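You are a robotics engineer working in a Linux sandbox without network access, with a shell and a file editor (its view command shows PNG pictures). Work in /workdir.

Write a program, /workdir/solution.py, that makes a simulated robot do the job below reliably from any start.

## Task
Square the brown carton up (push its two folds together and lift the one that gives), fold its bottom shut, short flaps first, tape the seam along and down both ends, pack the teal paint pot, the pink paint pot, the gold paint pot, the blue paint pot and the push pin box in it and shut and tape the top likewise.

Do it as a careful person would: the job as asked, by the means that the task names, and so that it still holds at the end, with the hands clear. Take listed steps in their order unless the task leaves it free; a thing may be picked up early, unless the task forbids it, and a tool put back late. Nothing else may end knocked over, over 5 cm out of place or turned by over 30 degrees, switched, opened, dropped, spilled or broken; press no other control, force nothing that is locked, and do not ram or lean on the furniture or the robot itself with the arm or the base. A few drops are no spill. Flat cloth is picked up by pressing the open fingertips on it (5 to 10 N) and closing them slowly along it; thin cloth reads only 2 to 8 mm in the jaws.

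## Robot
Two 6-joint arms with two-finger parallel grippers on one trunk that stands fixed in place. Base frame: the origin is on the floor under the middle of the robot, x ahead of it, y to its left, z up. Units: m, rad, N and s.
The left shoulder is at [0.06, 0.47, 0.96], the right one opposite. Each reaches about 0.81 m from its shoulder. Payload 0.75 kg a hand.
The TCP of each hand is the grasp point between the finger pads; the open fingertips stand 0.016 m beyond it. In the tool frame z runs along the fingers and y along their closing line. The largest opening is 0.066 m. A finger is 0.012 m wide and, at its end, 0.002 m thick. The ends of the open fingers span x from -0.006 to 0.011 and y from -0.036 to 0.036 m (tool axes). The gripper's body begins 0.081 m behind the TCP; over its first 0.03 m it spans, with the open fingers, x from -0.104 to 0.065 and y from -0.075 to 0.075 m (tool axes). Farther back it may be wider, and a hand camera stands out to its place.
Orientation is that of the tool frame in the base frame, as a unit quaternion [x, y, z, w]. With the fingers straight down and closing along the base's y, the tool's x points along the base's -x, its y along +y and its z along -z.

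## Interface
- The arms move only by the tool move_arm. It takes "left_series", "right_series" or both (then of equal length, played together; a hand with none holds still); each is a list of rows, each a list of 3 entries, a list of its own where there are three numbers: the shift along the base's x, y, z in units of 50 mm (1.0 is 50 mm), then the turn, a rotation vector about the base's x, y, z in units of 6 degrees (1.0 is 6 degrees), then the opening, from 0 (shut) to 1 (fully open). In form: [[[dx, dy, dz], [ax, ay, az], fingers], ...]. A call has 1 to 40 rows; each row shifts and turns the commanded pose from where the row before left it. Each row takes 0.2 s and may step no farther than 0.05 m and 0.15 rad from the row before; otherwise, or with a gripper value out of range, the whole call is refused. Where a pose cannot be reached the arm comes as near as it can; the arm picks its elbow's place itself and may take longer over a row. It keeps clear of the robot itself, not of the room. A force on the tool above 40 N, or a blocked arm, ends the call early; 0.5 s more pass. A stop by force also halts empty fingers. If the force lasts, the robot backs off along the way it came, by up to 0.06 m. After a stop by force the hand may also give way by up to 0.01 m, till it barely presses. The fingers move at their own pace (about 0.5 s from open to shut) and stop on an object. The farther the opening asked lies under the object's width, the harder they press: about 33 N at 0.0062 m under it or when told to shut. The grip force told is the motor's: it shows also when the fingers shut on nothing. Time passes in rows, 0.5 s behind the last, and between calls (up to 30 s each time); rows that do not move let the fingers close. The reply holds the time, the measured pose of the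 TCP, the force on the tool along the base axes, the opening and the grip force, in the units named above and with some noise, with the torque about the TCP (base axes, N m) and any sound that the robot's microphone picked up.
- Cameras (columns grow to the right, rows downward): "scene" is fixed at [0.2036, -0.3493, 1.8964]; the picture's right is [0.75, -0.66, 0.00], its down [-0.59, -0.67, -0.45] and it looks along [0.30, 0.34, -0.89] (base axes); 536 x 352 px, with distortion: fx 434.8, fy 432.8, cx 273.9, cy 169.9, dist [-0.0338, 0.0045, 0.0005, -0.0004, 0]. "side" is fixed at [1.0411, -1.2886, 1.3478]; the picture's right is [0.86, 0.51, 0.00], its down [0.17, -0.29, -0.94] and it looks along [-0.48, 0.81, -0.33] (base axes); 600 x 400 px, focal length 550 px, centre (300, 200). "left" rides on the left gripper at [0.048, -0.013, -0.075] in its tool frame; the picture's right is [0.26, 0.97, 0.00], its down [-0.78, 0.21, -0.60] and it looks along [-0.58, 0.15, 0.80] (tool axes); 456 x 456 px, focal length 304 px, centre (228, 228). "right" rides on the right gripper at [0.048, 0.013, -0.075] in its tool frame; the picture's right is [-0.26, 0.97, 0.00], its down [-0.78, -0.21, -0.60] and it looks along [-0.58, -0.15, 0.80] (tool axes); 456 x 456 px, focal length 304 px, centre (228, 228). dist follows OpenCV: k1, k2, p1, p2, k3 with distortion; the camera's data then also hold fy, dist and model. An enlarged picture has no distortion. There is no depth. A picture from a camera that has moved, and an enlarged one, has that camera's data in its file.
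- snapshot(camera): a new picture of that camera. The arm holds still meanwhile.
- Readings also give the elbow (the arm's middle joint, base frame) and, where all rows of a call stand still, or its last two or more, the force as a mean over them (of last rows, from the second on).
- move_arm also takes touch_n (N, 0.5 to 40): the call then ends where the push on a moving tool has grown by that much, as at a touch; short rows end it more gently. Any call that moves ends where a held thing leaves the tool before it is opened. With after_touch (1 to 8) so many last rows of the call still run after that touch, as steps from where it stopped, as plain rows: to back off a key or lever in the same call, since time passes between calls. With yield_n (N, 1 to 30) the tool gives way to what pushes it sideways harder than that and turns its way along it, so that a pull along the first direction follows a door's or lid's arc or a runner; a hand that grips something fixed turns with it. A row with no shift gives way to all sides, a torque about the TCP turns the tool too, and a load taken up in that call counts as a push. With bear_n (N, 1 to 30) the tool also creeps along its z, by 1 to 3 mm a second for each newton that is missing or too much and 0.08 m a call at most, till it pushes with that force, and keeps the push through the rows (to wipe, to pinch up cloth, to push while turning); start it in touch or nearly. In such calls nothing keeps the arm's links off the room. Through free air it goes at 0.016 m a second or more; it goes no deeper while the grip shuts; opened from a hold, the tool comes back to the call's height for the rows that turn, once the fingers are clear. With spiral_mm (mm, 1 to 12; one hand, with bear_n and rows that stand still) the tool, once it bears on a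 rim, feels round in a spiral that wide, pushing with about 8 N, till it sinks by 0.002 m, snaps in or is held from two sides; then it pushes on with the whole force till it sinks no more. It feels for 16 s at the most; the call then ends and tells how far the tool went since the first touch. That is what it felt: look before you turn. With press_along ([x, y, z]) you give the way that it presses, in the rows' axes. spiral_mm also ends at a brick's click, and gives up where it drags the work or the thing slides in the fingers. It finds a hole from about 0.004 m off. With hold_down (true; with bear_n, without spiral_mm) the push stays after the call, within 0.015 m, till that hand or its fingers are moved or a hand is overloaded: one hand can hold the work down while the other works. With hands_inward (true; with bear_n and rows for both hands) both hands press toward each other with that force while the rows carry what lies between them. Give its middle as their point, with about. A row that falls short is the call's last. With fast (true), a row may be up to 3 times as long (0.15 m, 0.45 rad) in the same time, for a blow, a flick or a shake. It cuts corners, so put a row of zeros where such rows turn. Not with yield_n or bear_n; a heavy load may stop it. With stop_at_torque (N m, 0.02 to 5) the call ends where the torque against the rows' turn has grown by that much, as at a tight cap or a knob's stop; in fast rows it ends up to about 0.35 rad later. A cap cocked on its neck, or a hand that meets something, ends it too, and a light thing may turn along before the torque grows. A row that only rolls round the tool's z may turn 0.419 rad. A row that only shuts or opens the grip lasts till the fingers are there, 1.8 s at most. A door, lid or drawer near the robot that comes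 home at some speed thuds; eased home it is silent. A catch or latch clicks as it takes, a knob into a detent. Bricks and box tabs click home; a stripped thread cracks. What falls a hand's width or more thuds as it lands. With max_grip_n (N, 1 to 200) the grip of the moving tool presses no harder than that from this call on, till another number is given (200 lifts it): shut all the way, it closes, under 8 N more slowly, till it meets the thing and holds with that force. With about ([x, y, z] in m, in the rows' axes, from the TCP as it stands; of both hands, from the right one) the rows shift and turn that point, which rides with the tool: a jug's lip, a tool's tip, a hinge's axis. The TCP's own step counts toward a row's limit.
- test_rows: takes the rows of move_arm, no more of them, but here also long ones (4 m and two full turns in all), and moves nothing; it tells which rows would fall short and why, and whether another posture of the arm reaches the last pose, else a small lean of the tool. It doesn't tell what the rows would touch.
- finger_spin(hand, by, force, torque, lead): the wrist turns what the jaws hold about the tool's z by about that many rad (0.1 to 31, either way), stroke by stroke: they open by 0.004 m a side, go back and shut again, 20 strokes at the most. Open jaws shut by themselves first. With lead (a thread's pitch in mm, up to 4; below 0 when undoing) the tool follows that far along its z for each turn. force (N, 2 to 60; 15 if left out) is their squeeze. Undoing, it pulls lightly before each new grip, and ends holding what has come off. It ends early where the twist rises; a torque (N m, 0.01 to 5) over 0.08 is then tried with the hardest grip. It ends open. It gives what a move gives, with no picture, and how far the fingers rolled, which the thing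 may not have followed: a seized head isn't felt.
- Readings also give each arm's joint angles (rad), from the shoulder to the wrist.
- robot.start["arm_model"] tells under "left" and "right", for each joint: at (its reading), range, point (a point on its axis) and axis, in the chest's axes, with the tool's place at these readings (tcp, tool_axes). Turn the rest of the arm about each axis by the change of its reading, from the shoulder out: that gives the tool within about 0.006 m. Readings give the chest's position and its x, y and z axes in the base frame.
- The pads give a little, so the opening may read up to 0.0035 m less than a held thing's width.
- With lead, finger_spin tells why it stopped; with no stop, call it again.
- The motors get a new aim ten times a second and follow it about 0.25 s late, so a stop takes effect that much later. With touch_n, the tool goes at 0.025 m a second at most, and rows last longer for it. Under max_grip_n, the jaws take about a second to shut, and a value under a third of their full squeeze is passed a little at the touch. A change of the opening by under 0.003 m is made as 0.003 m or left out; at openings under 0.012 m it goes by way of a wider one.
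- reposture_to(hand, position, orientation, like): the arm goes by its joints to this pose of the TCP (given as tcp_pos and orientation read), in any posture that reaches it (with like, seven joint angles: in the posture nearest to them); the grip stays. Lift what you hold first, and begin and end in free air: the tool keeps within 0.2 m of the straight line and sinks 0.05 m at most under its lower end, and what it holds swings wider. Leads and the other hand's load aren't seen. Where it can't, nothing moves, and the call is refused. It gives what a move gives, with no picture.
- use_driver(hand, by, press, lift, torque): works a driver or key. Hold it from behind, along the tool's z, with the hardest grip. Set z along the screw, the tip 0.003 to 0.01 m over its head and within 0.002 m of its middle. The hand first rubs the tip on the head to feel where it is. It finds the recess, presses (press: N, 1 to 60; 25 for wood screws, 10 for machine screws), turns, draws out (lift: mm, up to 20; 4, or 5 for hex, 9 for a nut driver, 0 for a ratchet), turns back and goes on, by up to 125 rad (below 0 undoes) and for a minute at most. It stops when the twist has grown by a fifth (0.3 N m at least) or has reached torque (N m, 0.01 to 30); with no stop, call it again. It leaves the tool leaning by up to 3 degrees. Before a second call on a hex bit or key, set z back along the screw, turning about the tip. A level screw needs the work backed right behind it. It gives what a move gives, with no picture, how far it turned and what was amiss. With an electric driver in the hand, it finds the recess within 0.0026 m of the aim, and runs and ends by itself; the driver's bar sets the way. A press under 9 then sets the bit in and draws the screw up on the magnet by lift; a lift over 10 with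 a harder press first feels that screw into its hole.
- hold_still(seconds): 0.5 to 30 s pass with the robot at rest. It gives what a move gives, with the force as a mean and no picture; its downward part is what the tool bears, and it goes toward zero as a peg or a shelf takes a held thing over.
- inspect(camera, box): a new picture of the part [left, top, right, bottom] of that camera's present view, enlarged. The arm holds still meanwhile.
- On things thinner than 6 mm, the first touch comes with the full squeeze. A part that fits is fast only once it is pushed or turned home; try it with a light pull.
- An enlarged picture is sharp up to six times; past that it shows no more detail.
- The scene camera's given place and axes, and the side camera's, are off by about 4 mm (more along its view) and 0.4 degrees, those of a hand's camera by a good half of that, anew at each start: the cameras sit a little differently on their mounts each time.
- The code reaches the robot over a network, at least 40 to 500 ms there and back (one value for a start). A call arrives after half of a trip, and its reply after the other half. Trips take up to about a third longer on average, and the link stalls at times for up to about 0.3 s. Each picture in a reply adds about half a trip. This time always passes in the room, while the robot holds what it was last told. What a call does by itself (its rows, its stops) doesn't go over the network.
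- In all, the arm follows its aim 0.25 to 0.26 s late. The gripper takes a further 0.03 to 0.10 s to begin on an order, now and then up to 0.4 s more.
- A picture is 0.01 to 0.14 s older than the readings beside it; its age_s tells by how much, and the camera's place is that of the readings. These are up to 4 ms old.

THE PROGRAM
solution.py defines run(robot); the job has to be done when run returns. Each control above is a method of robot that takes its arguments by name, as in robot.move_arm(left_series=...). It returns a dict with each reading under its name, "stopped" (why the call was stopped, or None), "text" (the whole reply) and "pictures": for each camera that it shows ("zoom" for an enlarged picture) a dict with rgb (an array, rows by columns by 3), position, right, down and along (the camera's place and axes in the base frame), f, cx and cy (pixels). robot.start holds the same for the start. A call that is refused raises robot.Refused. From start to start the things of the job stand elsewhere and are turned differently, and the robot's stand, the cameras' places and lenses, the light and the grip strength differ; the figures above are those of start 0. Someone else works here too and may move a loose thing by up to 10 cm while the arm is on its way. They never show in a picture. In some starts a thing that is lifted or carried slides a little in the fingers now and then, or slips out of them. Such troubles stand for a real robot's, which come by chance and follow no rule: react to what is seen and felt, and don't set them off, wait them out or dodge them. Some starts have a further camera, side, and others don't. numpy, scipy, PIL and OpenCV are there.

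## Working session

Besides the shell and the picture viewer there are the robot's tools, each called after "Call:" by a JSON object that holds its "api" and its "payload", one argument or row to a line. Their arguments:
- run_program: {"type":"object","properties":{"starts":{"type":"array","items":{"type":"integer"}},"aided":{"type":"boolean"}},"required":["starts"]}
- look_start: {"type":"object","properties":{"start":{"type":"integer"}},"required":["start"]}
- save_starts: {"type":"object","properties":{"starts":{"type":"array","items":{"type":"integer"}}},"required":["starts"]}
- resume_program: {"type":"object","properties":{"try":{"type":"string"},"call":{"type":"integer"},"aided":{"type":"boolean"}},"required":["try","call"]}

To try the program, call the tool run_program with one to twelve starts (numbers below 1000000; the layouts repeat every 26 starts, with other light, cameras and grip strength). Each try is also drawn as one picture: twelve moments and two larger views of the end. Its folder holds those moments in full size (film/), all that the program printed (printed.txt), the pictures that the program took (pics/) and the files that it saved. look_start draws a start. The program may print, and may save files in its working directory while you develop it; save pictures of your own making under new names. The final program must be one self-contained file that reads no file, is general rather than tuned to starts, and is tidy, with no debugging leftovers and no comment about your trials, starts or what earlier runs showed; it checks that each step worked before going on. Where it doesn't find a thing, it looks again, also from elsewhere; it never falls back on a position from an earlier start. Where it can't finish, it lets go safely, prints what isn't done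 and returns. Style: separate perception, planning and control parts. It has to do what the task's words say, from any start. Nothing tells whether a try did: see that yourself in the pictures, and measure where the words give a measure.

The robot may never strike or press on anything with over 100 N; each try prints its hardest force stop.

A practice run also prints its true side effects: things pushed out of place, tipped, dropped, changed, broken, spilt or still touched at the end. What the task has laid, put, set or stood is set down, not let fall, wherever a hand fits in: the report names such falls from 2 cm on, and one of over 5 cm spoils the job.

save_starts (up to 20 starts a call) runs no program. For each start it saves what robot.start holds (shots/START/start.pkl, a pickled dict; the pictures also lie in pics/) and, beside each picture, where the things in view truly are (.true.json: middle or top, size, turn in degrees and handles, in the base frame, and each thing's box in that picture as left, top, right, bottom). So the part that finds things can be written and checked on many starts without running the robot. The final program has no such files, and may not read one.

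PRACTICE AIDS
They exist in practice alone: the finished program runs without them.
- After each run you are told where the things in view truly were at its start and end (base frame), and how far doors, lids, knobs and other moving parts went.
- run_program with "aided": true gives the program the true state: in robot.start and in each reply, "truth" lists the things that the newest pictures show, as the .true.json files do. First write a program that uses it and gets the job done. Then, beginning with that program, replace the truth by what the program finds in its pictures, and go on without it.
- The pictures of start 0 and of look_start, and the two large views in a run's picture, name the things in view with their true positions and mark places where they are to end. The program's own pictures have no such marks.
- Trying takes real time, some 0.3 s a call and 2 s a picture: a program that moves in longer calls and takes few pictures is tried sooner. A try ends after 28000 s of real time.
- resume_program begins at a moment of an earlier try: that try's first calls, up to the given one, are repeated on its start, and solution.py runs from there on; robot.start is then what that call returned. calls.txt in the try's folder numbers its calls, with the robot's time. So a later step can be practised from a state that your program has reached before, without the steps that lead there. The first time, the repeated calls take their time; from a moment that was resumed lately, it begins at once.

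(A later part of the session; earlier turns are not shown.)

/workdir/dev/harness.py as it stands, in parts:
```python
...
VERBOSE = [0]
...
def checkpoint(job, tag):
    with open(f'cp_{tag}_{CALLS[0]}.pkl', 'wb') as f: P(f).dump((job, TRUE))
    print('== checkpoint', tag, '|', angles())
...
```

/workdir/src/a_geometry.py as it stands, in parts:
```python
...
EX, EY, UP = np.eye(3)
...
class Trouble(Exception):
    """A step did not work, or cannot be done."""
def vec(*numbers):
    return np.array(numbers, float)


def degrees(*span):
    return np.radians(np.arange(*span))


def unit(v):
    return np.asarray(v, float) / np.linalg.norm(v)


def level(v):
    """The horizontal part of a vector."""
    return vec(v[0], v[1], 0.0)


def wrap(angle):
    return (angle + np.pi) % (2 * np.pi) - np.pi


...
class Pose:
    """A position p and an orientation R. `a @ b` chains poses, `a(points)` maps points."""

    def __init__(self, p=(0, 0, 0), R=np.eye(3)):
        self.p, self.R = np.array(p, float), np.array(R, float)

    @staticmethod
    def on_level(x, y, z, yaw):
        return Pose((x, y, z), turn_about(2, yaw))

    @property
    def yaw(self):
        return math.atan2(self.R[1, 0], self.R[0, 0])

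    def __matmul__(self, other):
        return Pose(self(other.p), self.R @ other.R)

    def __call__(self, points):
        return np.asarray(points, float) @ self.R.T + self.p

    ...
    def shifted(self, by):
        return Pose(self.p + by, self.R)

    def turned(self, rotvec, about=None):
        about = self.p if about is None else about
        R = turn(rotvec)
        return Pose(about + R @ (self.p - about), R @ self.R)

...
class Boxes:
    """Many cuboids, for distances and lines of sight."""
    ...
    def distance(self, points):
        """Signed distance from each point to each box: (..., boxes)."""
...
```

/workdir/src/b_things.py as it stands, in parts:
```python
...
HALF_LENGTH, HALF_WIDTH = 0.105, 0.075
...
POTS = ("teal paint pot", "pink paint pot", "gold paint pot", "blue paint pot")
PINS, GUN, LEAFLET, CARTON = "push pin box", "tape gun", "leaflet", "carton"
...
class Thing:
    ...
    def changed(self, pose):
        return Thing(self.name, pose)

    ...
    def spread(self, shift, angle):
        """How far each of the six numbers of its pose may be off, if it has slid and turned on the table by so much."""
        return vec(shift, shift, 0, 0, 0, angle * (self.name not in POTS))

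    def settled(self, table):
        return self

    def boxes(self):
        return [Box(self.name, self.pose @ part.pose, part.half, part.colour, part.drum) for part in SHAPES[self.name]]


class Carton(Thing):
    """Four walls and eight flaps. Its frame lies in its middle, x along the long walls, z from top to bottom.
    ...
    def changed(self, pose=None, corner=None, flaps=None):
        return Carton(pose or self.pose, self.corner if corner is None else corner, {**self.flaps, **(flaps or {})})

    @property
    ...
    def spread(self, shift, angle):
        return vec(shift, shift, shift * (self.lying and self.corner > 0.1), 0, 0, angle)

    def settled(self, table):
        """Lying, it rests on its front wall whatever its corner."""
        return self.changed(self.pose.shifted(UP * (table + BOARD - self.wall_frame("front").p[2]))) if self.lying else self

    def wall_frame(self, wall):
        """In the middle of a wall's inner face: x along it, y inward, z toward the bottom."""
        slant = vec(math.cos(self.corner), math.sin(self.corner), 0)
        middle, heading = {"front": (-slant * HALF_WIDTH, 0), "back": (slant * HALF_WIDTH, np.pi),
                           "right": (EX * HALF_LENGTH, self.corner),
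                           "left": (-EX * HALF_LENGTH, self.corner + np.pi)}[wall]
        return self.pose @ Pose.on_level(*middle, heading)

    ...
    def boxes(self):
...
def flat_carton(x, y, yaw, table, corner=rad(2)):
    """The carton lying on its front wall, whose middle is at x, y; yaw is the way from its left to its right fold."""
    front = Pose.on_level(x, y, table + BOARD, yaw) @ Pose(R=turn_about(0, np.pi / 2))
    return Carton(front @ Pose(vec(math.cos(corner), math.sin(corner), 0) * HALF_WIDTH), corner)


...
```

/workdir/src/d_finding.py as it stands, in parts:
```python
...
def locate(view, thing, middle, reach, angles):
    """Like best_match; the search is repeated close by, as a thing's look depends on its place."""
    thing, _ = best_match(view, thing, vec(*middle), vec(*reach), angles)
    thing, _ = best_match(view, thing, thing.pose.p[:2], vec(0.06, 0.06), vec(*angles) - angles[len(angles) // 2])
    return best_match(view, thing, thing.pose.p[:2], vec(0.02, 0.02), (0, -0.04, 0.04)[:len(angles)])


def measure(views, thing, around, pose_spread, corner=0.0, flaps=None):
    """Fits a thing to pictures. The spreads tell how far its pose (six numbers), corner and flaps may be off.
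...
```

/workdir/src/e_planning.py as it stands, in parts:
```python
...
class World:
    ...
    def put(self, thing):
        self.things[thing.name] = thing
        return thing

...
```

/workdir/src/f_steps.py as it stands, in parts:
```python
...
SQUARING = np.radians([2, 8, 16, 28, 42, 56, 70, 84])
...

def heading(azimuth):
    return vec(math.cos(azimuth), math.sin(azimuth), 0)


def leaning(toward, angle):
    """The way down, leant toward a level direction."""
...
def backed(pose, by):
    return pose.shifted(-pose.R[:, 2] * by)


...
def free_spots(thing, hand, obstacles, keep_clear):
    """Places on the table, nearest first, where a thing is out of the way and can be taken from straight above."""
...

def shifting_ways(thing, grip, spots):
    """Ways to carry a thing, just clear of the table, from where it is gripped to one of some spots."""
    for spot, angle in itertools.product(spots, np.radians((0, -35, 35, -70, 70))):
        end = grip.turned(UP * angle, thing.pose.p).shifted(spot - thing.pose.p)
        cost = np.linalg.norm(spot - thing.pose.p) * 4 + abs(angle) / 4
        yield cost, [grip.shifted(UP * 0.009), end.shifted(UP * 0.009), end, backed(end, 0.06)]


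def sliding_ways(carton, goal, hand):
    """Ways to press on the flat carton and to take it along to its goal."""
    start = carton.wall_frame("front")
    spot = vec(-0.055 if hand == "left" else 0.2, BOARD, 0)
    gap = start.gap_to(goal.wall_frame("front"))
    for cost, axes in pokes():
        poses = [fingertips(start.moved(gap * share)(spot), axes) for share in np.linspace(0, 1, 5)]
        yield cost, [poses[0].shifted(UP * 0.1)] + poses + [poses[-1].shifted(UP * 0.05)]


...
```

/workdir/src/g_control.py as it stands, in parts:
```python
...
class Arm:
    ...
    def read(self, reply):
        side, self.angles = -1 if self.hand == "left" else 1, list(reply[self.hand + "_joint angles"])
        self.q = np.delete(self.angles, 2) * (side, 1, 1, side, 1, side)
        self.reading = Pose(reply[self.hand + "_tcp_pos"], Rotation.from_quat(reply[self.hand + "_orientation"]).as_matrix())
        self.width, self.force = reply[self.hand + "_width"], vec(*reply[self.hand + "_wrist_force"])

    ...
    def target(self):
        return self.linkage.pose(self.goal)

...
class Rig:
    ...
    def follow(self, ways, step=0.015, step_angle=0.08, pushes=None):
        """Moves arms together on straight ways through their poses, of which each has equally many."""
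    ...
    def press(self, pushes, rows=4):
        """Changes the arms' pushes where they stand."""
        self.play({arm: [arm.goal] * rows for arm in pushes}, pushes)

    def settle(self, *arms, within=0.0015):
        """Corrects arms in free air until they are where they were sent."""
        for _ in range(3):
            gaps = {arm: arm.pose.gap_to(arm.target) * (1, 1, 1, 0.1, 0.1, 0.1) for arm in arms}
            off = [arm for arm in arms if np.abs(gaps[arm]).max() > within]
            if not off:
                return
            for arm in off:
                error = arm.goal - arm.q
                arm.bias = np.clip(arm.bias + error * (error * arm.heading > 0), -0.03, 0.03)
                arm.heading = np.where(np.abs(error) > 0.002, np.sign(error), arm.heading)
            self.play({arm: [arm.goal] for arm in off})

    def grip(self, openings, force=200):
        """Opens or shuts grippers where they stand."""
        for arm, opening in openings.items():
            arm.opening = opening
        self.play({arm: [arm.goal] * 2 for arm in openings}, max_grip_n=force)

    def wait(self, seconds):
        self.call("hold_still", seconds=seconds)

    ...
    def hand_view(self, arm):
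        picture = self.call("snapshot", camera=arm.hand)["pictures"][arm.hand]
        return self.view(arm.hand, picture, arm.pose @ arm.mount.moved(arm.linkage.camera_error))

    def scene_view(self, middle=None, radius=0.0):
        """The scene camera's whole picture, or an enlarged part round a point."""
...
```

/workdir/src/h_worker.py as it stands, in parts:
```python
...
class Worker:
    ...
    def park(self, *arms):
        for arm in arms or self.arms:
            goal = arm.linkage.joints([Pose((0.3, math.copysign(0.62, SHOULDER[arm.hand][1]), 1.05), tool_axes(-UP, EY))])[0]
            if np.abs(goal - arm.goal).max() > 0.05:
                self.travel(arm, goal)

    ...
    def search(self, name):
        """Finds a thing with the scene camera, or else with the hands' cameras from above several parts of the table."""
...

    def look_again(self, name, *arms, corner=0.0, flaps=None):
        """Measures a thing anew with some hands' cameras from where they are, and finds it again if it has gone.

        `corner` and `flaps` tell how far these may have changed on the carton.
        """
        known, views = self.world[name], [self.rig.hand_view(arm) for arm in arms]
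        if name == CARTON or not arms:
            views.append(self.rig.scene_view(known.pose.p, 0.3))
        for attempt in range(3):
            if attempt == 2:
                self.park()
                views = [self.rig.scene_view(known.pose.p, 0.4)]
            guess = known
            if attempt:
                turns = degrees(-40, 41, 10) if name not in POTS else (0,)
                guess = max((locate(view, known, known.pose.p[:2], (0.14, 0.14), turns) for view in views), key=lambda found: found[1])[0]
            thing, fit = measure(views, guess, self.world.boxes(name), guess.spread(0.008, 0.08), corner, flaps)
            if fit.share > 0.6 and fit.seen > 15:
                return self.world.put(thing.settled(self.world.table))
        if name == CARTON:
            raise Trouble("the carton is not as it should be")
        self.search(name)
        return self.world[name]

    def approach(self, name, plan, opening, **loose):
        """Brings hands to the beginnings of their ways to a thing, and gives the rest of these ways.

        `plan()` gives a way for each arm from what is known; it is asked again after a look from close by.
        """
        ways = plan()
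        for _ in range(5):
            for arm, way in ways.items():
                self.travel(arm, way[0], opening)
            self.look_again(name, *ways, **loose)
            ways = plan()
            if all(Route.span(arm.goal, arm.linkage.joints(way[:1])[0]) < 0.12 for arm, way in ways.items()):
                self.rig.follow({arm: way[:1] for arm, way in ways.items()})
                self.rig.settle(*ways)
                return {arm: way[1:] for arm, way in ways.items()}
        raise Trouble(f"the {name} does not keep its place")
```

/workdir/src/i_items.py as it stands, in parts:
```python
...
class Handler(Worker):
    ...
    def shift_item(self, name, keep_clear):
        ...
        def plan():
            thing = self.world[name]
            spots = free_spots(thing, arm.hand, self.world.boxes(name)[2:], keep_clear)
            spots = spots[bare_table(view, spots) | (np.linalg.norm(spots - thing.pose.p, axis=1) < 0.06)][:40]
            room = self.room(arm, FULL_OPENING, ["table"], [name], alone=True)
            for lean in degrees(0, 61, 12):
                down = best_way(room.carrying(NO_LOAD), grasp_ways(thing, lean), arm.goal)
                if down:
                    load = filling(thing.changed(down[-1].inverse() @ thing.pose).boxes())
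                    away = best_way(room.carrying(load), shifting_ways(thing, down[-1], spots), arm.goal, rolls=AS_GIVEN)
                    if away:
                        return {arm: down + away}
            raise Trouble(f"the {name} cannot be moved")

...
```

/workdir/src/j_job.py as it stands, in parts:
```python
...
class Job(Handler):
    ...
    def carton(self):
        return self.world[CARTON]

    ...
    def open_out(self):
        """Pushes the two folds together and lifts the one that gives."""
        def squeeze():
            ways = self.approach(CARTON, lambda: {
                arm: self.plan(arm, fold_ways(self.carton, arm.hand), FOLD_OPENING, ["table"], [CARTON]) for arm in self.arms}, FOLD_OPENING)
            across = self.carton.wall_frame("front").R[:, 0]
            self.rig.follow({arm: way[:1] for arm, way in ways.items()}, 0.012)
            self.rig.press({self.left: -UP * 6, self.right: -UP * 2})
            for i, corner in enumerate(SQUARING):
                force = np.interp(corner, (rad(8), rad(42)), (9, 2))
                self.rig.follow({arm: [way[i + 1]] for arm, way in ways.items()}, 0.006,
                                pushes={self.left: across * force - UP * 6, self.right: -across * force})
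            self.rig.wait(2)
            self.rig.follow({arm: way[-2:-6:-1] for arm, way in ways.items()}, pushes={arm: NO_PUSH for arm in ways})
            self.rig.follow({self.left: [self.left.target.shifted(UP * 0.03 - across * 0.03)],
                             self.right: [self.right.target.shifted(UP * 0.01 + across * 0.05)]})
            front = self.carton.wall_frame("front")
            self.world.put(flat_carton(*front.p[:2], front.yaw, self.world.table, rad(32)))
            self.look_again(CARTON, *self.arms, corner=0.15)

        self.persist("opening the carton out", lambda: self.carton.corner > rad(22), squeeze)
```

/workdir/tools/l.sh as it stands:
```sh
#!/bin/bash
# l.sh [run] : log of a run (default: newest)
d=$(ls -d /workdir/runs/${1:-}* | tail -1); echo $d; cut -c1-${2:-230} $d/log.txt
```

Call:
{"api": "run_program", "payload": {
  "starts": [4,8],
  "aided": true
}}

```text
start 4: the program ran to its end; ended at 347 s after 126 calls; force stops 0; side effects: none; picture: runs/072_start4/film.png
truly, at the start (base frame, m): brown carton middle [0.463, 0.092, 0.742], turned -93.0 degrees; teal paint pot middle [0.59, 0.215, 0.76], turned -79.0 degrees; brown carton inside top [0.421, 0.095, 0.818], turned -93.0 degrees; pink paint pot middle [0.61, 0.322, 0.76], turned -102.0 degrees; gold paint pot middle [0.499, -0.312, 0.76], turned -84.0 degrees; blue paint pot middle [0.743, -0.344, 0.76], turned -105.0 degrees; push pin box middle [0.463, 0.29, 0.757], turned -90.0 degrees; brown carton left bottom flap middle [0.382, 0.127, 0.748], turned to 0.0 degrees (shut 90.0, open 0.0); brown carton back bottom flap middle [0.369, -0.053, 0.751], turned to 0.0 degrees (shut 90.0, open 0.0); brown carton front bottom flap middle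 [0.377, 0.097, 0.742], turned to 0.0 degrees (shut 90.0, open 0.0); brown carton left wall middle [0.464, 0.123, 0.748], turned to 2.0 degrees (shut 90.0, open 0.0); brown carton back wall middle [0.455, -0.057, 0.751], turned to 178.0 degrees (shut 90.0, open 0.0); brown carton left top flap middle [0.547, 0.118, 0.748], turned to 0.0 degrees (shut 90.0, open 0.0); brown carton front top flap middle [0.549, 0.088, 0.742], turned to 0.0 degrees (shut 90.0, open 0.0); brown carton back top flap middle [0.542, -0.062, 0.751], turned to 0.0 degrees (shut 90.0, open 0.0)
truly, at the end (base frame, m): brown carton middle [0.454, 0.101, 0.742], turned -96.0 degrees; teal paint pot middle [0.331, 0.354, 0.76], turned -79.0 degrees; brown carton inside top [0.412, 0.106, 0.818], turned -96.0 degrees; pink paint pot middle [0.61, 0.322, 0.76], turned -102.0 degrees; gold paint pot middle [0.499, -0.312, 0.76], turned -84.0 degrees; blue paint pot middle [0.743, -0.344, 0.76], turned -105.0 degrees; push pin box middle [0.454, 0.403, 0.757], turned -55.0 degrees; red tape gun middle [0.505, -0.478, 0.769], turned 4.0 degrees
truly, parts that move: brown carton left bottom flap turns from 90 (shut) to 0 (open) degrees: 0 at the start, 0 to 0 on the way, 0 at the end; brown carton back bottom flap turns from 90 (shut) to 0 (open) degrees: 0 at the start, 0 to 0 on the way, 0 at the end; brown carton front bottom flap turns from 90 (shut) to 0 (open) degrees: 0 at the start, 0 to 0.1 on the way, 0.1 at the end; brown carton left wall turns from 90 (shut) to 0 (open) degrees: 2 at the start, 2 to 2 on the way, 2 at the end; brown carton back wall turns from 90 (shut) to 0 (open) degrees: 178 at the start, 178 to 178 on the way, 178 at the end; brown carton left top flap turns from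 90 (shut) to 0 (open) degrees: 0 at the start, 0 to 0 on the way, 0 at the end; brown carton front top flap turns from 90 (shut) to 0 (open) degrees: 0 at the start, 0 to 0.1 on the way, 0.1 at the end; brown carton back top flap turns from 90 (shut) to 0 (open) degrees: 0 at the start, 0 to 0 on the way, 0 at the end

start 8: the program ran to its end; ended at 155 s after 57 calls; force stops 0; side effects: none; picture: runs/072_start8/film.png
truly, at the start (base frame, m): brown carton middle [0.332, 0.063, 0.742], turned -77.0 degrees; teal paint pot middle [0.48, 0.229, 0.76], turned -52.0 degrees; brown carton inside top [0.291, 0.054, 0.818], turned -77.0 degrees; pink paint pot middle [0.498, 0.382, 0.76], turned -85.0 degrees; gold paint pot middle [0.692, -0.212, 0.76], turned -76.0 degrees; blue paint pot middle [0.683, -0.313, 0.76], turned -72.0 degrees; push pin box middle [0.267, 0.233, 0.757], turned -80.0 degrees; brown carton left top flap middle [0.405, 0.111, 0.748], turned to 0.0 degrees (shut 90.0, open 0.0); brown carton left wall middle [0.325, 0.093, 0.748], turned to 2.0 degrees (shut 90.0, open 0.0); brown carton front top flap middle [0.416, 0.083, 0.742], turned to 0.0 degrees (shut 90.0, open 0.0); brown carton left bottom flap middle [0.245, 0.074, 0.748], turned to 0.0 degrees (shut 90.0, open 0.0); brown carton front bottom flap middle [0.248, 0.044, 0.742], turned to 0.0 degrees (shut 90.0, open 0.0); red tape gun middle [0.381, -0.377, 0.769], turned 8.0 degrees; brown carton back top flap middle [0.45, -0.063, 0.751], turned to 0.0 degrees (shut 90.0, open 0.0); brown carton back wall middle [0.365, -0.083, 0.751], turned to 178.0 degrees (shut 90.0, open 0.0); carton leaflet middle [0.724, 0.112, 0.873], turned -93.0 degrees
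truly, at the end (base frame, m): brown carton middle [0.332, 0.063, 0.742], turned -77.0 degrees; teal paint pot middle [0.331, 0.353, 0.76], turned -52.0 degrees; brown carton inside top [0.291, 0.054, 0.818], turned -77.0 degrees; pink paint pot middle [0.498, 0.382, 0.76], turned -85.0 degrees; gold paint pot middle [0.692, -0.212, 0.76], turned -76.0 degrees; blue paint pot middle [0.683, -0.313, 0.76], turned -72.0 degrees; push pin box middle [0.267, 0.233, 0.757], turned -80.0 degrees; red tape gun middle [0.381, -0.377, 0.769], turned 8.0 degrees
truly, parts that move: brown carton left top flap turns from 90 (shut) to 0 (open) degrees: 0 at the start, 0 to 0 on the way, 0 at the end; brown carton left wall turns from 90 (shut) to 0 (open) degrees: 2 at the start, 2 to 2 on the way, 2 at the end; brown carton front top flap turns from 90 (shut) to 0 (open) degrees: 0 at the start, 0 to 0 on the way, 0 at the end; brown carton left bottom flap turns from 90 (shut) to 0 (open) degrees: 0 at the start, 0 to 0 on the way, 0 at the end; brown carton front bottom flap turns from 90 (shut) to 0 (open) degrees: 0 at the start, 0 to 0 on the way, 0 at the end; brown carton back top flap turns from 90 (shut) to 0 (open) degrees: 0 at the start, 0 to 0 on the way, 0 at the end; brown carton back wall turns from 90 (shut) to 0 (open) degrees: 178 at the start, 178 to 178 on the way, 178 at the end; brown carton back bottom flap turns from 90 (shut) to 0 (open) degrees: 0 at the start, 0 to 0 on the way, 0 at the end
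```

```bash
cd /workdir; tools/l.sh 072_start8 200 | tail -22;  tools/l.sh 072_start4 170 | grep -v "TRUE bB\|^ *TRUE" | sed -n 1,62p
```

```text
#44 trouble with setting the push pin box aside: the push pin box cannot be moved
#49 trouble with setting the push pin box aside: the push pin box cannot be moved
#52 trouble with setting the push pin box aside: the push pin box cannot be moved
#55 trouble with setting the push pin box aside: the push pin box cannot be moved
#57 Traceback (most recent call last):
  File "solution.py", line 1570, in run
    try: trial(job)
         ~~~~~^^^^^
  File "solution.py", line 1576, in trial
    job.make_room(); checkpoint(job,'room')
    ~~~~~~~~~~~~~^^
  File "solution.py", line 1446, in make_room
    self.clear_space(WORK_SPACE + swept)
    ~~~~~~~~~~~~~~~~^^^^^^^^^^^^^^^^^^^^
  File "solution.py", line 1426, in clear_space
    self.persist(f"setting the {name} aside", lambda: outside(name), lambda: self.shift_item(name, keep_clear), 4)
    ~~~~~~~~~~~~^^^^^^^^^^^^^^^^^^^^^^^^^^^^^^^^^^^^^^^^^^^^^^^^^^^^^^^^^^^^^^^^^^^^^^^^^^^^^^^^^^^^^^^^^^^^^^^^^^
  File "solution.py", line 1364, in persist
    raise Trouble(f"{what} did not work")
<run_path>.Trouble: setting the push pin box aside did not work

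#57 end, cpu 11.3 TRUE  [0.291, 0.054, 0.818] -77.0
/workdir/runs/072_start4
#1    measure share 1.00 of 20 doubt 1.9 2.6 16.3 EST leaflet 683.0 -24.3 740.0 yaw 1.8 TRUE None
#6    measure share 1.00 of 54 doubt 1.3 1.5 10.8 EST corner 2.0 bT=0.0 bB=0.0 fT=0.0 fB=0.0 lT=0.0 lB=0.0 rT=0.0 rB=0.0 front 472.4 97.0 743.4 yaw -92.9 z [-0.999  0.051
#32 calibrated: 98% of 1041 edge points agree
#33    measure share 1.00 of 20 doubt 2.0 2.7 16.5 EST leaflet 671.2 -25.9 739.8 yaw 1.9 TRUE ([0.768, -0.025, 0.873], -88.0, 0, False)
#33    measure share 1.00 of 34 doubt 2.3 2.0 EST teal paint pot 592.9 218.1 739.8 yaw 0.0 TRUE ([0.59, 0.215, 0.76], -79.0, 0, True)
#33    measure share 0.94 of 34 doubt 2.1 1.9 EST pink paint pot 607.8 322.6 739.8 yaw 0.0 TRUE ([0.61, 0.322, 0.76], -102.0, 0, True)
#33    measure share 1.00 of 34 doubt 2.1 1.8 EST gold paint pot 495.0 -307.3 739.8 yaw 0.0 TRUE ([0.499, -0.312, 0.76], -84.0, 0, True)
#33    measure share 0.88 of 34 doubt 2.4 2.1 EST blue paint pot 736.8 -340.2 739.8 yaw 0.0 TRUE ([0.743, -0.344, 0.76], -105.0, 0, True)
#33    measure share 0.83 of 12 doubt 3.0 2.7 66.7 EST push pin box 461.3 290.1 739.8 yaw -90.2 TRUE ([0.463, 0.29, 0.757], -90.0, 0, True)
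#33    measure share 0.93 of 69 doubt 1.7 1.5 23.1 EST tape gun 501.0 -474.1 768.8 yaw 2.3 TRUE ([0.505, -0.478, 0.769], 4.0, 0, True)
#33 == checkpoint surveyed | TRUE  [0.421, 0.095, 0.818] -93.0
#36    measure share 0.79 of 68 doubt 0.3 0.3 10.6 EST push pin box 460.5 293.6 739.8 yaw -90.5 TRUE ([0.463, 0.29, 0.757], -90.0, 0, True)
#45    measure share 0.62 of 74 doubt 0.2 0.2 10.2 EST push pin box 450.0 405.9 739.8 yaw -55.4 TRUE ([0.454, 0.403, 0.757], -55.0, 0, True)
#48    measure share 0.97 of 38 doubt 0.3 0.3 EST teal paint pot 586.7 218.6 739.8 yaw 0.0 TRUE ([0.59, 0.215, 0.76], -79.0, 0, True)
#59    measure share 1.00 of 38 doubt 0.3 0.3 EST teal paint pot 326.1 356.9 739.8 yaw 0.2 TRUE ([0.331, 0.354, 0.76], -79.0, 0, True)
#64    measure share 0.88 of 168 doubt 0.3 0.4 2.1 EST corner 2.0 bT=0.0 bB=0.0 fT=0.0 fB=0.0 lT=0.0 lB=0.0 rT=0.0 rB=0.0 front 459.6 94.6 743.2 yaw -92.5 z [-0.999  0.04
#73    measure share 0.86 of 101 doubt 0.5 0.2 3.0 EST corner 2.0 bT=0.0 bB=0.0 fT=0.0 fB=0.0 lT=0.0 lB=0.0 rT=0.0 rB=0.0 front 453.4 99.7 743.2 yaw -97.3 z [-0.992  0.12
#74       l p 468 222 843 | off -0.7 -0.5 -2.5 | 0.4 0.1 0.1 | push [0. 0. 0.] F [ 8. -4. -3.] w 45.6
#75       r p 419 -177 844 | off 0.5 -0.5 -2.4 | -0.0 0.1 -0.2 | push [0. 0. 0.] F [ 6.  3. -4.] w 45.6
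#78    measure share 0.96 of 240 doubt 0.3 0.2 1.8 EST corner 2.0 bT=0.0 bB=0.0 fT=0.0 fB=0.0 lT=0.0 lB=0.0 rT=0.0 rB=0.0 front 453.1 100.2 743.2 yaw -97.0 z [-0.993  0.1
#79       l p 468 222 845 | off -0.4 -1.1 -1.4 | 0.3 0.1 -0.3 | push [0. 0. 0.] F [ 7. -3. -3.] w 45.6
#79       r p 419 -176 845 | off -0.1 -0.1 -1.2 | 0.1 -0.1 -0.3 | push [0. 0. 0.] F [-4. -1.  1.] w 45.6
#80       l p 465 224 756 | off -3.3 0.3 0.4 | -0.1 0.2 -0.1 | push [0. 0. 0.] F [-3.  1.  4.] w 45.6
#80       r p 419 -176 755 | off 0.1 -0.4 -1.3 | -0.1 0.2 -0.1 | push [0. 0. 0.] F [-4. -2.  4.] w 45.6
#81       l p 465 224 756 | off -3.3 0.3 0.4 | -0.1 0.1 -0.3 | push [-0. -0. -6.] F [-4.  1. 12.] w 45.6
#81       r p 420 -176 754 | off 1.2 0.0 -2.5 | 0.0 -0.3 0.0 | push [-0. -0. -2.] F [-3.  1.  4.] w 45.6
#81       TRUE bT=0.0 bW=178.0 fB=0.1 fT=0.1 lB=0.0 lT=0.0 lW=2.0 rT=0.0 rW=2.0 [0.414, 0.102, 0.818] -97.0
#82       l p 467 221 757 | off 0.0 5.6 0.6 | -0.1 0.8 1.0 | push [-1. -9. -6.] F [-9. 15. 15.] w 44.6
#82       r p 416 -156 759 | off -4.1 11.7 3.2 | 0.9 -0.2 1.0 | push [ 1.  9. -0.] F [-2. -4. -0.] w 45.6
#83       l p 468 220 756 | off 0.5 4.4 0.2 | -0.2 0.8 1.1 | push [-1. -9. -6.] F [-7. 14. 13.] w 44.9
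#83       r p 417 -153 774 | off -2.9 13.7 4.9 | 1.4 -0.6 1.2 | push [ 1.  9. -0.] F [ 5.  2. -6.] w 45.6
#84       l p 468 219 756 | off 0.9 2.9 0.4 | -0.3 0.6 1.1 | push [-1. -7. -6.] F [-1.  9. 12.] w 44.9
#84       r p 416 -153 791 | off -5.1 9.8 1.0 | 0.6 0.3 0.9 | push [ 1.  7. -0.] F [ 0. -0. -5.] w 45.6
#85       l p 468 219 756 | off 0.5 2.7 0.1 | -0.2 0.5 0.7 | push [-1. -5. -6.] F [ 2.  3. 12.] w 45.1
#85       r p 418 -145 821 | off -3.8 7.2 1.7 | 0.5 -0.1 0.8 | push [ 1.  5. -0.] F [ 1.  0. -5.] w 45.6
#86       l p 468 220 757 | off 0.3 2.3 0.7 | -0.2 0.0 0.4 | push [-0. -2. -6.] F [-1.  2. 12.] w 45.6
#86       r p 423 -130 848 | off -1.7 1.9 -1.0 | 0.1 0.2 0.2 | push [ 0.  2. -0.] F [ 1. -1. -5.] w 45.6
#87       l p 468 220 756 | off 0.3 2.0 0.6 | -0.2 0.0 0.3 | push [-0. -2. -6.] F [-1.  4. 12.] w 45.6
#87       r p 427 -102 873 | off -1.4 2.3 -0.7 | 0.3 0.0 0.1 | push [ 0.  2. -0.] F [ 1. -1. -5.] w 45.6
#88       l p 469 224 757 | off 0.7 3.1 0.8 | -0.2 -0.2 0.3 | push [-0. -2. -6.] F [ 2.  3. 13.] w 45.6
#88       r p 431 -70 889 | off -0.8 2.5 -1.2 | 0.3 0.1 0.1 | push [ 0.  2. -0.] F [-6. -5.  1.] w 45.6
#89       l p 469 227 756 | off 1.0 4.8 1.2 | -0.3 -0.1 0.6 | push [-0. -2. -6.] F [ 1.  3. 12.] w 45.4
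#89       r p 435 -34 900 | off -1.7 3.0 1.2 | 0.1 0.1 0.1 | push [ 0.  2. -0.] F [-6. -7.  1.] w 45.6
#91       l p 467 216 758 | off -0.3 -0.7 1.9 | -0.2 -0.3 -0.1 | push [0. 0. 0.] F [-2.  1. -4.] w 45.6
#91       r p 422 -153 818 | off 0.2 -1.3 -1.2 | 0.2 -0.2 -0.2 | push [0. 0. 0.] F [1. 1. 3.] w 45.6
#92       l p 469 245 784 | off -2.3 -1.4 -1.5 | -0.1 0.0 -0.0 | push [0. 0. 0.] F [ 8. -3. -5.] w 45.6
#92       r p 417 -202 828 | off 0.7 -0.7 -1.1 | -0.1 0.1 -0.2 | push [0. 0. 0.] F [ 6.  4. -4.] w 45.6
#95    measure share 0.26 of 309 doubt 1.1 0.8 0.6 8.8 9.4 EST corner 26.3 bT=0.0 bB=0.0 fT=0.0 fB=0.0 lT=0.0 lB=0.0 rT=0.0 rB=0.0 front 451.2 101.8 743.1 yaw -96.7 z [-0
#95    measure share 0.36 of 255 doubt 1.2 0.6 1.4 7.3 17.0 EST corner 20.5 bT=0.0 bB=0.0 fT=0.0 fB=0.0 lT=0.0 lB=0.0 rT=0.0 rB=0.0 front 447.7 99.7 756.2 yaw -96.5 z [-0
#96       l p 298 619 1050 | off -2.5 -1.5 -0.1 | 0.1 -0.2 0.0 | push [0. 0. 0.] F [5. 3. 2.] w 45.6
#97       r p 299 -621 1049 | off -0.6 -1.3 -1.1 | -0.1 -0.2 -0.2 | push [0. 0. 0.] F [ 1. -0. -2.] w 45.6
#97       TRUE  [0.412, 0.106, 0.818] -96.0
#98    measure share 0.66 of 84 doubt 2.0 0.9 7.6 10.8 44.9 EST corner 21.6 bT=0.0 bB=0.0 fT=0.0 fB=0.0 lT=0.0 lB=0.0 rT=0.0 rB=0.0 front 446.9 99.1 757.9 yaw -96.7 z [-0
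#99       l p 460 221 846 | off -0.9 -1.6 0.2 | -0.2 -0.0 -0.2 | push [0. 0. 0.] F [-5.  2.  2.] w 45.6
#100       r p 414 -178 845 | off -0.2 -1.1 -1.5 | -0.0 -0.1 0.0 | push [0. 0. 0.] F [ 2. -0.  4.] w 45.6
#100       TRUE bW=178.0 fB=0.1 fT=0.1 lB=0.0 lT=0.0 lW=2.0 rB=0.0 rT=0.0 rW=2.0 [0.412, 0.106, 0.818] -96.0
#103    measure share 0.18 of 281 doubt 2.3 0.9 4.7 8.1 EST corner 21.6 bT=0.0 bB=0.0 fT=0.0 fB=0.0 lT=0.0 lB=0.0 rT=0.0 rB=0.0 front 441.9 98.8 744.0 yaw -96.6 z [-0.993
#103    measure share 0.17 of 280 doubt 1.2 1.0 1.6 5.8 EST corner 21.6 bT=0.0 bB=0.0 fT=0.0 fB=0.0 lT=0.0 lB=0.0 rT=0.0 rB=0.0 front 448.8 100.7 737.8 yaw -98.1 z [-0.99
#104       l p 297 619 1051 | off -3.4 -1.4 1.0 | 0.1 -0.1 -0.2 | push [0. 0. 0.] F [5. 3. 2.] w 45.6
#105       r p 301 -622 1050 | off 0.6 -1.6 -0.4 | -0.0 0.0 0.1 | push [0. 0. 0.] F [ 0. -0. -4.] w 45.6
#105       TRUE  [0.412, 0.106, 0.818] -96.0
```

```bash
cd /workdir; head -48 runs/020_start20/log.txt | cut -c1-150; ls runs/020_start20/pics | head -20; ls runs/01[89]*/pics runs/02[1-5]*/pics | head -60 | tr '\n' ' '
```

```text
#24 l p 436 140 757 e 2 10 0 | 1 0 0 F -10 13 7 w 45.8
#24 r p 439 -220 832 e 11 -28 -10 | -1 1 -3 F -3 -13 -0 w 46.0
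   ANG bT=0.0 bW=151.1 fT=0.1 lB=0.0 lT=0.0 lW=28.9 rB=-0.0 rT=-0.0 rW=28.9 [0.388, 0.029, 0.819] -91.0
#25 r p 445 -206 854 e 18 -30 -5 | -1 -0 -3 F -1 -15 3 w 46.0
   ANG bT=0.0 bW=141.3 fT=0.1 lB=0.0 lT=0.0 lW=38.7 rB=-0.0 rT=-0.0 rW=38.7 [0.389, 0.029, 0.819] -91.0
#27 l p 441 157 765 e 8 4 4 | 0 -1 1 F 1 4 6 w 46.2
   ANG bT=0.0 bW=135.9 fT=0.1 lB=0.0 lT=0.0 lW=44.1 rB=-0.0 rT=-0.0 rW=44.1 [0.395, 0.036, 0.827] -93.0
#28 r p 443 -151 891 e 15 -18 13 | 1 -1 -2 F -7 -17 19 w 46.7
   ANG bT=0.0 bW=115.0 fT=0.1 lB=0.0 lT=0.0 lW=65.0 rB=-0.0 rT=-0.0 rW=65.0 [0.397, 0.038, 0.827] -92.0
#29 r p 444 -121 905 e 16 -9 21 | 2 -2 -2 F -6 -12 18 w 46.2
   ANG bT=0.0 bW=101.6 fT=0.1 lB=0.0 lT=0.0 lW=78.4 rB=-0.0 rT=-0.0 rW=78.4 [0.397, 0.037, 0.827] -92.0
#30 r p 445 -94 912 e 16 -5 26 | 2 -2 -2 F -3 -7 17 w 45.8
   ANG bT=0.0 bW=90.5 fT=0.1 lB=0.0 lT=0.0 lW=89.5 rB=-0.0 rT=-0.0 rW=89.5 [0.397, 0.037, 0.828] -92.0
#32 r p 445 -98 911 e 16 3 25 | 2 -2 -2 F 4 -0 18 w 45.6
   ANG bT=0.0 bW=91.7 fT=0.1 lB=0.0 lT=0.0 lW=88.3 rB=-0.0 rT=-0.0 rW=88.3 [0.398, 0.036, 0.828] -92.0
#33 r p 444 -111 908 e 16 1 24 | 2 -2 -2 F 5 -2 16 w 45.8
   ANG bT=0.0 bW=97.2 fT=0.1 lB=0.0 lT=0.0 lW=82.8 rB=-0.0 rT=-0.0 rW=82.8 [0.398, 0.036, 0.828] -92.0
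#34 r p 444 -139 898 e 15 -5 20 | 1 -2 -2 F 0 -6 18 w 46.2
   ANG bT=0.0 bW=108.8 fT=0.1 lB=0.0 lT=0.0 lW=71.2 rB=-0.0 rT=-0.0 rW=71.2 [0.398, 0.037, 0.827] -92.0
#35 r p 443 -164 883 e 15 -10 14 | 1 -2 -2 F 0 -8 14 w 46.0
   ANG bT=0.0 bW=120.5 fT=0.1 lB=0.0 lT=0.0 lW=59.5 rB=-0.0 rT=-0.0 rW=59.5 [0.398, 0.037, 0.827] -92.0
#36 r p 442 -192 856 e 15 -10 8 | -0 -1 -2 F 4 -6 8 w 45.6
   ANG bT=0.0 bW=135.5 fT=0.1 lB=0.0 lT=0.0 lW=44.5 rB=-0.0 rT=-0.0 rW=44.5 [0.397, 0.038, 0.827] -92.0
   ANG bT=0.0 bW=136.2 fT=0.1 lB=0.0 lT=0.0 lW=43.8 rB=-0.0 rT=-0.0 rW=43.8 [0.397, 0.038, 0.827] -93.0
029_zoom.json
029_zoom.png
030_scene.json
030_scene.png
033_zoom.json
033_zoom.png
039_zoom.json
039_zoom.png
049_zoom.json
049_zoom.png
runs/018_start20/pics: 000_left.json 000_left.png 000_right.json 000_right.png 000_scene.json 000_scene.png 000_side.json 000_side.png 026_zoom.json 026_zoom.png 027_zoom.json 027_zoom.png  runs/019_start20/pics: 028_zoom.json 028_zoom.png 029_scene.json 029_scene.png  runs/021_start20/pics: 041_scene.json 041_scene.png 055_zoom.json 055_zoom.png  runs/022_start20/pics: 033_scene.json 033_scene.png 046_zoom.json 046_zoom.png 054_zoom.json 054_zoom.png  runs/023_start20/pics: 042_scene.json 042_scene.png 051_zoom.json 051_zoom.png 063_zoom.json 063_zoom.png  runs/024_start20/pics: 057_zoom.json 057_zoom.png 058_scene.json 058_scene.png 064_zoom.json 064_zoom.png 069_zoom.json 069_zoom.png 072_zoom.json 072_zoom.png 076_zoom.json 076_zoom.png 078_zoom.json 078_zoom.png  runs/025_start20/pics: 000_left.json 
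```

```bash
cd /workdir; head -60 runs/018_start20/log.txt | cut -c1-130; cat runs/019_start20/log.txt | cut -c1-130 | head -20; grep -c . runs/018_start20/log.txt
```

```text
TRIAL 20 40 0 0
[0.4301 0.025  0.74  ] [ 0. -1.  0.]
#3 l p 427 158 757 e -4 2 17 | -0 2 -0 F 0 0 2 w 46.2
   STOPPED stopped in row 7 (left hand): the force on the tool changed by as much as was asked; the commanded pose now li
#4 r p 424 -261 764 e -6 -0 27 | 1 2 1 F -1 0 1 w 46.2
   STOPPED stopped in row 5 (right hand): the force on the tool changed by as much as was asked; the commanded pose now l
#10 l p 431 139 757 e 15 21 4 | 1 -0 2 F -9 16 11 w 45.8
#10 r p 432 -240 764 e 9 -20 2 | -1 -0 -2 F -3 -12 8 w 46.4
#11 l p 432 138 757 e 19 28 5 | 1 -0 2 F -10 22 15 w 45.6
#11 r p 433 -240 764 e 14 -27 1 | -1 -0 -3 F -4 -13 7 w 46.0
#12 l p 432 138 757 e 23 35 5 | 1 0 3 F -8 23 18 w 45.4
#12 r p 434 -240 764 e 20 -33 1 | -1 -0 -5 F -0 -18 9 w 45.8
#13 l p 432 138 756 e 27 42 5 | 2 0 3 F -6 27 22 w 45.4
#13 r p 436 -240 764 e 27 -41 1 | -1 -1 -6 F 4 -22 10 w 46.0
#14 l p 432 138 757 e 31 49 6 | 2 0 3 F -0 -1 3 w 45.4
#14 r p 435 -241 764 e 34 -48 0 | -1 -0 -7 F -0 -1 1 w 46.0
   STOPPED stopped in row 3 (left hand): the force on the tool passed its limit at 42 N (the readings are from after the 
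#15 l p 432 138 757 e 1 7 1 | 0 0 0 F -6 7 2 w 46.0
#15 r p 436 -241 764 e 4 -7 0 | -0 -0 -1 F 3 -5 3 w 46.2
#16 l p 433 138 757 e 4 14 1 | 1 0 1 F -8 12 7 w 45.8
#16 r p 435 -241 764 e 8 -14 -0 | -0 -0 -2 F -2 -8 3 w 46.0
   ANG bB=0.0 bT=0.0 bW=178.0 fB=0.0 fT=0.1 lB=0.0 lT=0.0 lW=2.0 [0.389, 0.027, 0.819] -90.0
#17 l p 435 137 757 e 10 15 1 | 1 -0 1 F -3 9 6 w 46.0
#17 r p 433 -242 764 e 12 -18 -6 | -1 0 -3 F 7 -6 -5 w 46.2
   ANG bB=0.0 bT=0.0 bW=178.0 fB=0.0 fT=0.1 lB=0.0 lT=0.0 lW=2.0 [0.389, 0.027, 0.819] -91.0
#18 l p 435 137 756 e 16 17 2 | 1 -1 1 F 4 6 8 w 45.8
#18 r p 431 -242 774 e 12 -22 -8 | -1 0 -3 F 7 -7 -5 w 46.2
   ANG bB=0.0 bT=0.0 bW=177.7 fB=-0.0 fT=0.1 lB=0.0 lT=0.0 lW=2.3 [0.389, 0.029, 0.821] -91.0
#19 l p 435 137 756 e 21 18 2 | 0 -1 2 F 7 6 6 w 46.2
#19 r p 431 -242 781 e 13 -24 -9 | -1 0 -4 F 5 -9 -4 w 46.2
   ANG bB=0.0 bT=0.0 bW=172.9 fB=-0.0 fT=0.1 lB=0.0 lT=0.0 lW=7.1 [0.389, 0.027, 0.819] -91.0
#20 l p 435 137 756 e 26 20 2 | 0 -1 3 F 8 7 4 w 46.4
#20 r p 430 -240 790 e 15 -25 -8 | -1 0 -4 F 7 -9 -4 w 46.2
   ANG bB=0.0 bT=0.0 bW=168.6 fB=-0.0 fT=0.1 lB=0.0 lT=0.0 lW=11.4 [0.389, 0.027, 0.818] -91.0
#2 l p 433 139 757 e -1 10 0 | 1 1 1 F -6 21 10 w 46.0
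#2 r p 438 -214 845 e 10 -21 3 | -0 -0 -1 F -9 -27 12 w 46.7
   ANG bB=0.0 bT=0.0 bW=145.3 fB=-0.0 fT=1.1 lB=0.0 lT=-0.2 lW=34.8 rB=-0.0 [0.386, 0.028, 0.819] -91.0
#3 r p 439 -187 876 e 11 -11 17 | 1 -1 -1 F -10 -26 21 w 46.9
   ANG bB=0.0 bT=0.0 bW=129.5 fB=0.0 fT=1.1 lB=0.0 lT=-0.2 lW=50.5 rB=-0.0 [0.387, 0.027, 0.819] -90.0
34
```

```bash
cd /workdir; python3 - <<'E'
p='/workdir/src/b_things.py'; s=open(p).read()
s=s.replace('''    def settled(self, table):
        return self

''','')
old=s[s.index('    @property\n    def lying'):s.index('    def wall_frame')]
s=s.replace(old,'')
s=s.replace('''        return Carton(pose or self.pose, self.corner if corner is None else corner, {**self.flaps, **(flaps or {})})
''','''        """Lying, it keeps its front wall on the table when its corner changes."""
        pose, corner = pose or self.pose, self.corner if corner is None else corner
        if abs(pose.R[2, 2]) < 0.5:
            pose = pose @ Pose((heading(corner) - heading(self.corner)) * HALF_WIDTH)
        return Carton(pose, corner, {**self.flaps, **(flaps or {})})
''')
s=s.replace("slant = vec(math.cos(self.corner), math.sin(self.corner), 0)\n        middle, heading =","slant = heading(self.corner)\n        middle, yaw =")
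s=s.replace("Pose.on_level(*middle, heading)","Pose.on_level(*middle, yaw)")
s=s.replace("Pose(vec(math.cos(corner), math.sin(corner), 0) * HALF_WIDTH)","Pose(heading(corner) * HALF_WIDTH)")
open(p,'w').write(s)
p='/workdir/src/f_steps.py'; s=open(p).read()
h='''def heading(azimuth):
    return vec(math.cos(azimuth), math.sin(azimuth), 0)


'''
s=s.replace(h,'')
old=s[s.index('def shifting_ways'):s.index('def sliding_ways')]
s=s.replace(old,'''def shifting_ways(thing, grip, spots, obstacles):
    """Ways to carry a thing from where it is gripped to one of some spots: just clear of the table where they are free."""
    lines = thing.pose.p + UP * 0.02 + (spots - thing.pose.p) * np.linspace(0.2, 1, 12)[:, None, None]
    free = Boxes(obstacles).distance(lines).min((0, 2)) > 0.04
    for lift, chosen in ((0.009, spots[free][:25]), (0.048, spots[:10])):
        for spot, angle in itertools.product(chosen, np.radians((0, -35, 35, -70, 70))):
            end = grip.turned(UP * angle, thing.pose.p).shifted(spot - thing.pose.p)
            cost = np.linalg.norm(spot - thing.pose.p) * 4 + abs(angle) / 4 + lift * 30
            yield cost, [grip.shifted(UP * lift), end.shifted(UP * lift), end, backed(end, 0.06)]


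''')
open(p,'w').write(s)
p='/workdir/src/a_geometry.py'; s=open(p).read()
s=s.replace('def wrap(angle):',h+'def wrap(angle):')
open(p,'w').write(s)
p='/workdir/src/i_items.py'; s=open(p).read()
s=s.replace('''            thing = self.world[name]
            spots = free_spots(thing, arm.hand, self.world.boxes(name)[2:], keep_clear)
''','''            thing, others = self.world[name], self.world.boxes(name)[2:]
            spots = free_spots(thing, arm.hand, others, keep_clear)
''').replace("< 0.06)][:40]","< 0.06)]").replace("shifting_ways(thing, down[-1], spots)","shifting_ways(thing, down[-1], spots, others)")
open(p,'w').write(s)
p='/workdir/src/h_worker.py'; s=open(p).read()
old=s[s.index('    def look_again'):s.index('    def approach')]
s=s.replace(old,'''    def look_again(self, name, *arms, corner=0.0, flaps=None, or_else=()):
        """Measures a thing anew with some hands' cameras from where they are, and finds it again if it has gone.

        `corner` and `flaps` tell how far these may have changed on the carton; `or_else` are other states it may be in.
        """
        guesses, views = [self.world[name], *or_else], [self.rig.hand_view(arm) for arm in arms]
        place = guesses[0].pose.p
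        if name == CARTON or not arms:
            views.append(self.rig.scene_view(place, 0.3))
        for attempt in range(3):
            if attempt == 2:
                self.park()
                views = [self.rig.scene_view(place, 0.4)]
            if attempt:
                turns = degrees(-40, 41, 10) if name not in POTS else (0,)
                guesses = [max((locate(view, guess, place[:2], (0.14, 0.14), turns) for view in views), key=lambda found: found[1])[0]
                           for guess in guesses]
            fits = [measure(views, guess, self.world.boxes(name), guess.spread(0.008, 0.08), corner, flaps) for guess in guesses]
            thing, fit = max(fits, key=lambda found: found[1].share)
            if fit.share > (0.7 if name == CARTON else 0.5) and fit.seen > 15:
                return self.world.put(thing)
        if name == CARTON:
            raise Trouble("the carton is not as it should be")
        self.search(name)
        return self.world[name]

''')
open(p,'w').write(s)
p='/workdir/src/g_control.py'; s=open(p).read()
s=s.replace('''    def settle(self''','''    def bear(self, pushes, farthest=0.03):
        """Lets arms go on along their pushes until they truly exert them. Gives how far each went."""
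        starts = {arm: arm.target.p for arm in pushes}
        self.press(pushes)
        for _ in range(8):
            ahead = {arm: max((arm.pose.p - arm.target.p) @ unit(push), 0) for arm, push in pushes.items()}
            if max(ahead.values()) < 0.0015:
                break
            if any(np.linalg.norm(arm.target.p - start) > farthest for arm, start in starts.items()):
                raise Trouble("a hand met nothing to press on")
            self.follow({arm: [arm.target.shifted(unit(push) * ahead[arm])] for arm, push in pushes.items()}, 0.005)
        return {arm: arm.target.p - start for arm, start in starts.items()}

    def settle(self''')
open(p,'w').write(s)
p='/workdir/src/j_job.py'; s=open(p).read()
old=s[s.index('            across = self.carton'):s.index('            self.rig.wait(2)')]
s=s.replace(old,'''            across = self.carton.wall_frame("front").R[:, 0]
            self.rig.follow({arm: way[:2] for arm, way in ways.items()}, 0.012)
            went = self.rig.bear({self.left: across * 10 - UP, self.right: -across * 10 - UP})
            ways = {arm: [pose.shifted(level(went[arm])) for pose in way[2:]] for arm, way in ways.items()}
            for i, corner in enumerate(SQUARING[1:]):
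                force = np.interp(corner, (rad(16), rad(42)), (10, 3))
                self.rig.follow({arm: [way[i]] for arm, way in ways.items()}, 0.006,
                                pushes={self.left: across * force - UP * 6, self.right: -across * force})
''')
s=s.replace('''            front = self.carton.wall_frame("front")
            self.world.put(flat_carton(*front.p[:2], front.yaw, self.world.table, rad(32)))
            self.look_again(CARTON, *self.arms, corner=0.15)
''','''            flat = self.carton
            self.world.put(flat.changed(corner=rad(32)))
            self.look_again(CARTON, *self.arms, corner=0.15, or_else=[flat])
''')
open(p,'w').write(s)
E
OMP_NUM_THREADS=1 python3 tools/dry2.py 4,8,11 make_room _lay_straight open_out
cat > dev/t5.py <<'E'
RESUME=('072_start4','straight')
def trial(job):
    VERBOSE[0]=2
    job.open_out(); checkpoint(job,'opened')
E
tools/b.sh t5; ls runs/072_start4/cp*
```

```text
 4 | make_room 0s calls 14 ml 0.05 | open_out 0s calls 14 ml 0.41 mr 0.33
 8 | make_room 0s calls 14 ml 0.23 | open_out 0s calls 14 ml 0.41 mr 0.33
11 | make_room 0s calls 21 ml 0.06 mr 0.02 | open_out 0s calls 14 ml 0.41 mr 0.33
runs/072_start4/cp_room_59.pkl
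runs/072_start4/cp_straight_73.pkl
runs/072_start4/cp_surveyed_33.pkl
```

Call:
{"api": "resume_program", "payload": {
  "try": "072_start4",
  "call": 73,
  "aided": true
}}

```text
start 4: the program ran to its end; ended at 252 s after 24 calls; force stops 0; side effects: none; picture: runs/073_start4/film.png
truly, at the start (base frame, m): brown carton middle [0.463, 0.092, 0.742], turned -93.0 degrees; teal paint pot middle [0.59, 0.215, 0.76], turned -79.0 degrees; brown carton inside top [0.421, 0.095, 0.818], turned -93.0 degrees; pink paint pot middle [0.61, 0.322, 0.76], turned -102.0 degrees; gold paint pot middle [0.499, -0.312, 0.76], turned -84.0 degrees; blue paint pot middle [0.743, -0.344, 0.76], turned -105.0 degrees; push pin box middle [0.463, 0.29, 0.757], turned -90.0 degrees; brown carton left bottom flap middle [0.382, 0.127, 0.748], turned to 0.0 degrees (shut 90.0, open 0.0); brown carton back bottom flap middle [0.369, -0.053, 0.751], turned to 0.0 degrees (shut 90.0, open 0.0); brown carton front bottom flap middle [0.377, 0.097, 0.742], turned to 0.0 degrees (shut 90.0, open 0.0); brown carton left wall middle [0.464, 0.123, 0.748], turned to 2.0 degrees (shut 90.0, open 0.0); brown carton back wall middle [0.455, -0.057, 0.751], turned to 178.0 degrees (shut 90.0, open 0.0); brown carton left top flap middle [0.547, 0.118, 0.748], turned to 0.0 degrees (shut 90.0, open 0.0); brown carton front top flap middle [0.549, 0.088, 0.742], turned to 0.0 degrees (shut 90.0, open 0.0); brown carton back top flap middle [0.542, -0.062, 0.751], turned to 0.0 degrees (shut 90.0, open 0.0)
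truly, at the end (base frame, m): brown carton middle [0.456, 0.099, 0.742], turned -96.0 degrees; teal paint pot middle [0.331, 0.354, 0.76], turned -79.0 degrees; brown carton inside top [0.415, 0.103, 0.818], turned -96.0 degrees; pink paint pot middle [0.61, 0.322, 0.76], turned -102.0 degrees; gold paint pot middle [0.499, -0.312, 0.76], turned -84.0 degrees; blue paint pot middle [0.743, -0.344, 0.76], turned -105.0 degrees; push pin box middle [0.454, 0.403, 0.757], turned -55.0 degrees; brown carton left wall middle [0.461, 0.136, 0.777], turned to 25.0 degrees (shut 90.0, open 0.0); brown carton left top flap middle [0.543, 0.127, 0.777], turned to 0.0 degrees (shut 90.0, open 0.0); brown carton left bottom flap middle [0.379, 0.145, 0.777], turned to 0.0 degrees (shut 90.0, open 0.0); brown carton right wall middle [0.437, -0.074, 0.774], turned to 25.0 degrees (shut 90.0, open 0.0); brown carton right bottom flap middle [0.356, -0.065, 0.774], turned to 0.0 degrees (shut 90.0, open 0.0); brown carton right top flap middle [0.519, -0.083, 0.774], turned to 0.0 degrees (shut 90.0, open 0.0); brown carton back wall middle [0.442, -0.036, 0.809], turned to 155.0 degrees (shut 90.0, open 0.0); brown carton front top flap middle [0.542, 0.089, 0.742], turned to 0.6 degrees (shut 90.0, open 0.0); brown carton front bottom flap middle [0.371, 0.108, 0.742], turned to 0.1 degrees (shut 90.0, open 0.0)
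truly, parts that move: brown carton left bottom flap turns from 90 (shut) to 0 (open) degrees: 0 at the start, 0 to 0 on the way, 0 at the end; brown carton back bottom flap turns from 90 (shut) to 0 (open) degrees: 0 at the start, 0 to 0 on the way, 0 at the end; brown carton front bottom flap turns from 90 (shut) to 0 (open) degrees: 0 at the start, 0 to 0.1 on the way, 0.1 at the end; brown carton left wall turns from 90 (shut) to 0 (open) degrees: 2 at the start, 2 to 73.9 on the way, 25 at the end; brown carton back wall turns from 90 (shut) to 0 (open) degrees: 178 at the start, 106.1 to 178 on the way, 155 at the end; brown carton left top flap turns from 90 (shut) to 0 (open) degrees: 0 at the start, 0 to 0 on the way, 0 at the end; brown carton front top flap turns from 90 (shut) to 0 (open) degrees: 0 at the start, 0 to 0.6 on the way, 0.6 at the end; brown carton back top flap turns from 90 (shut) to 0 (open) degrees: 0 at the start, 0 to 0 on the way, 0 at the end
```

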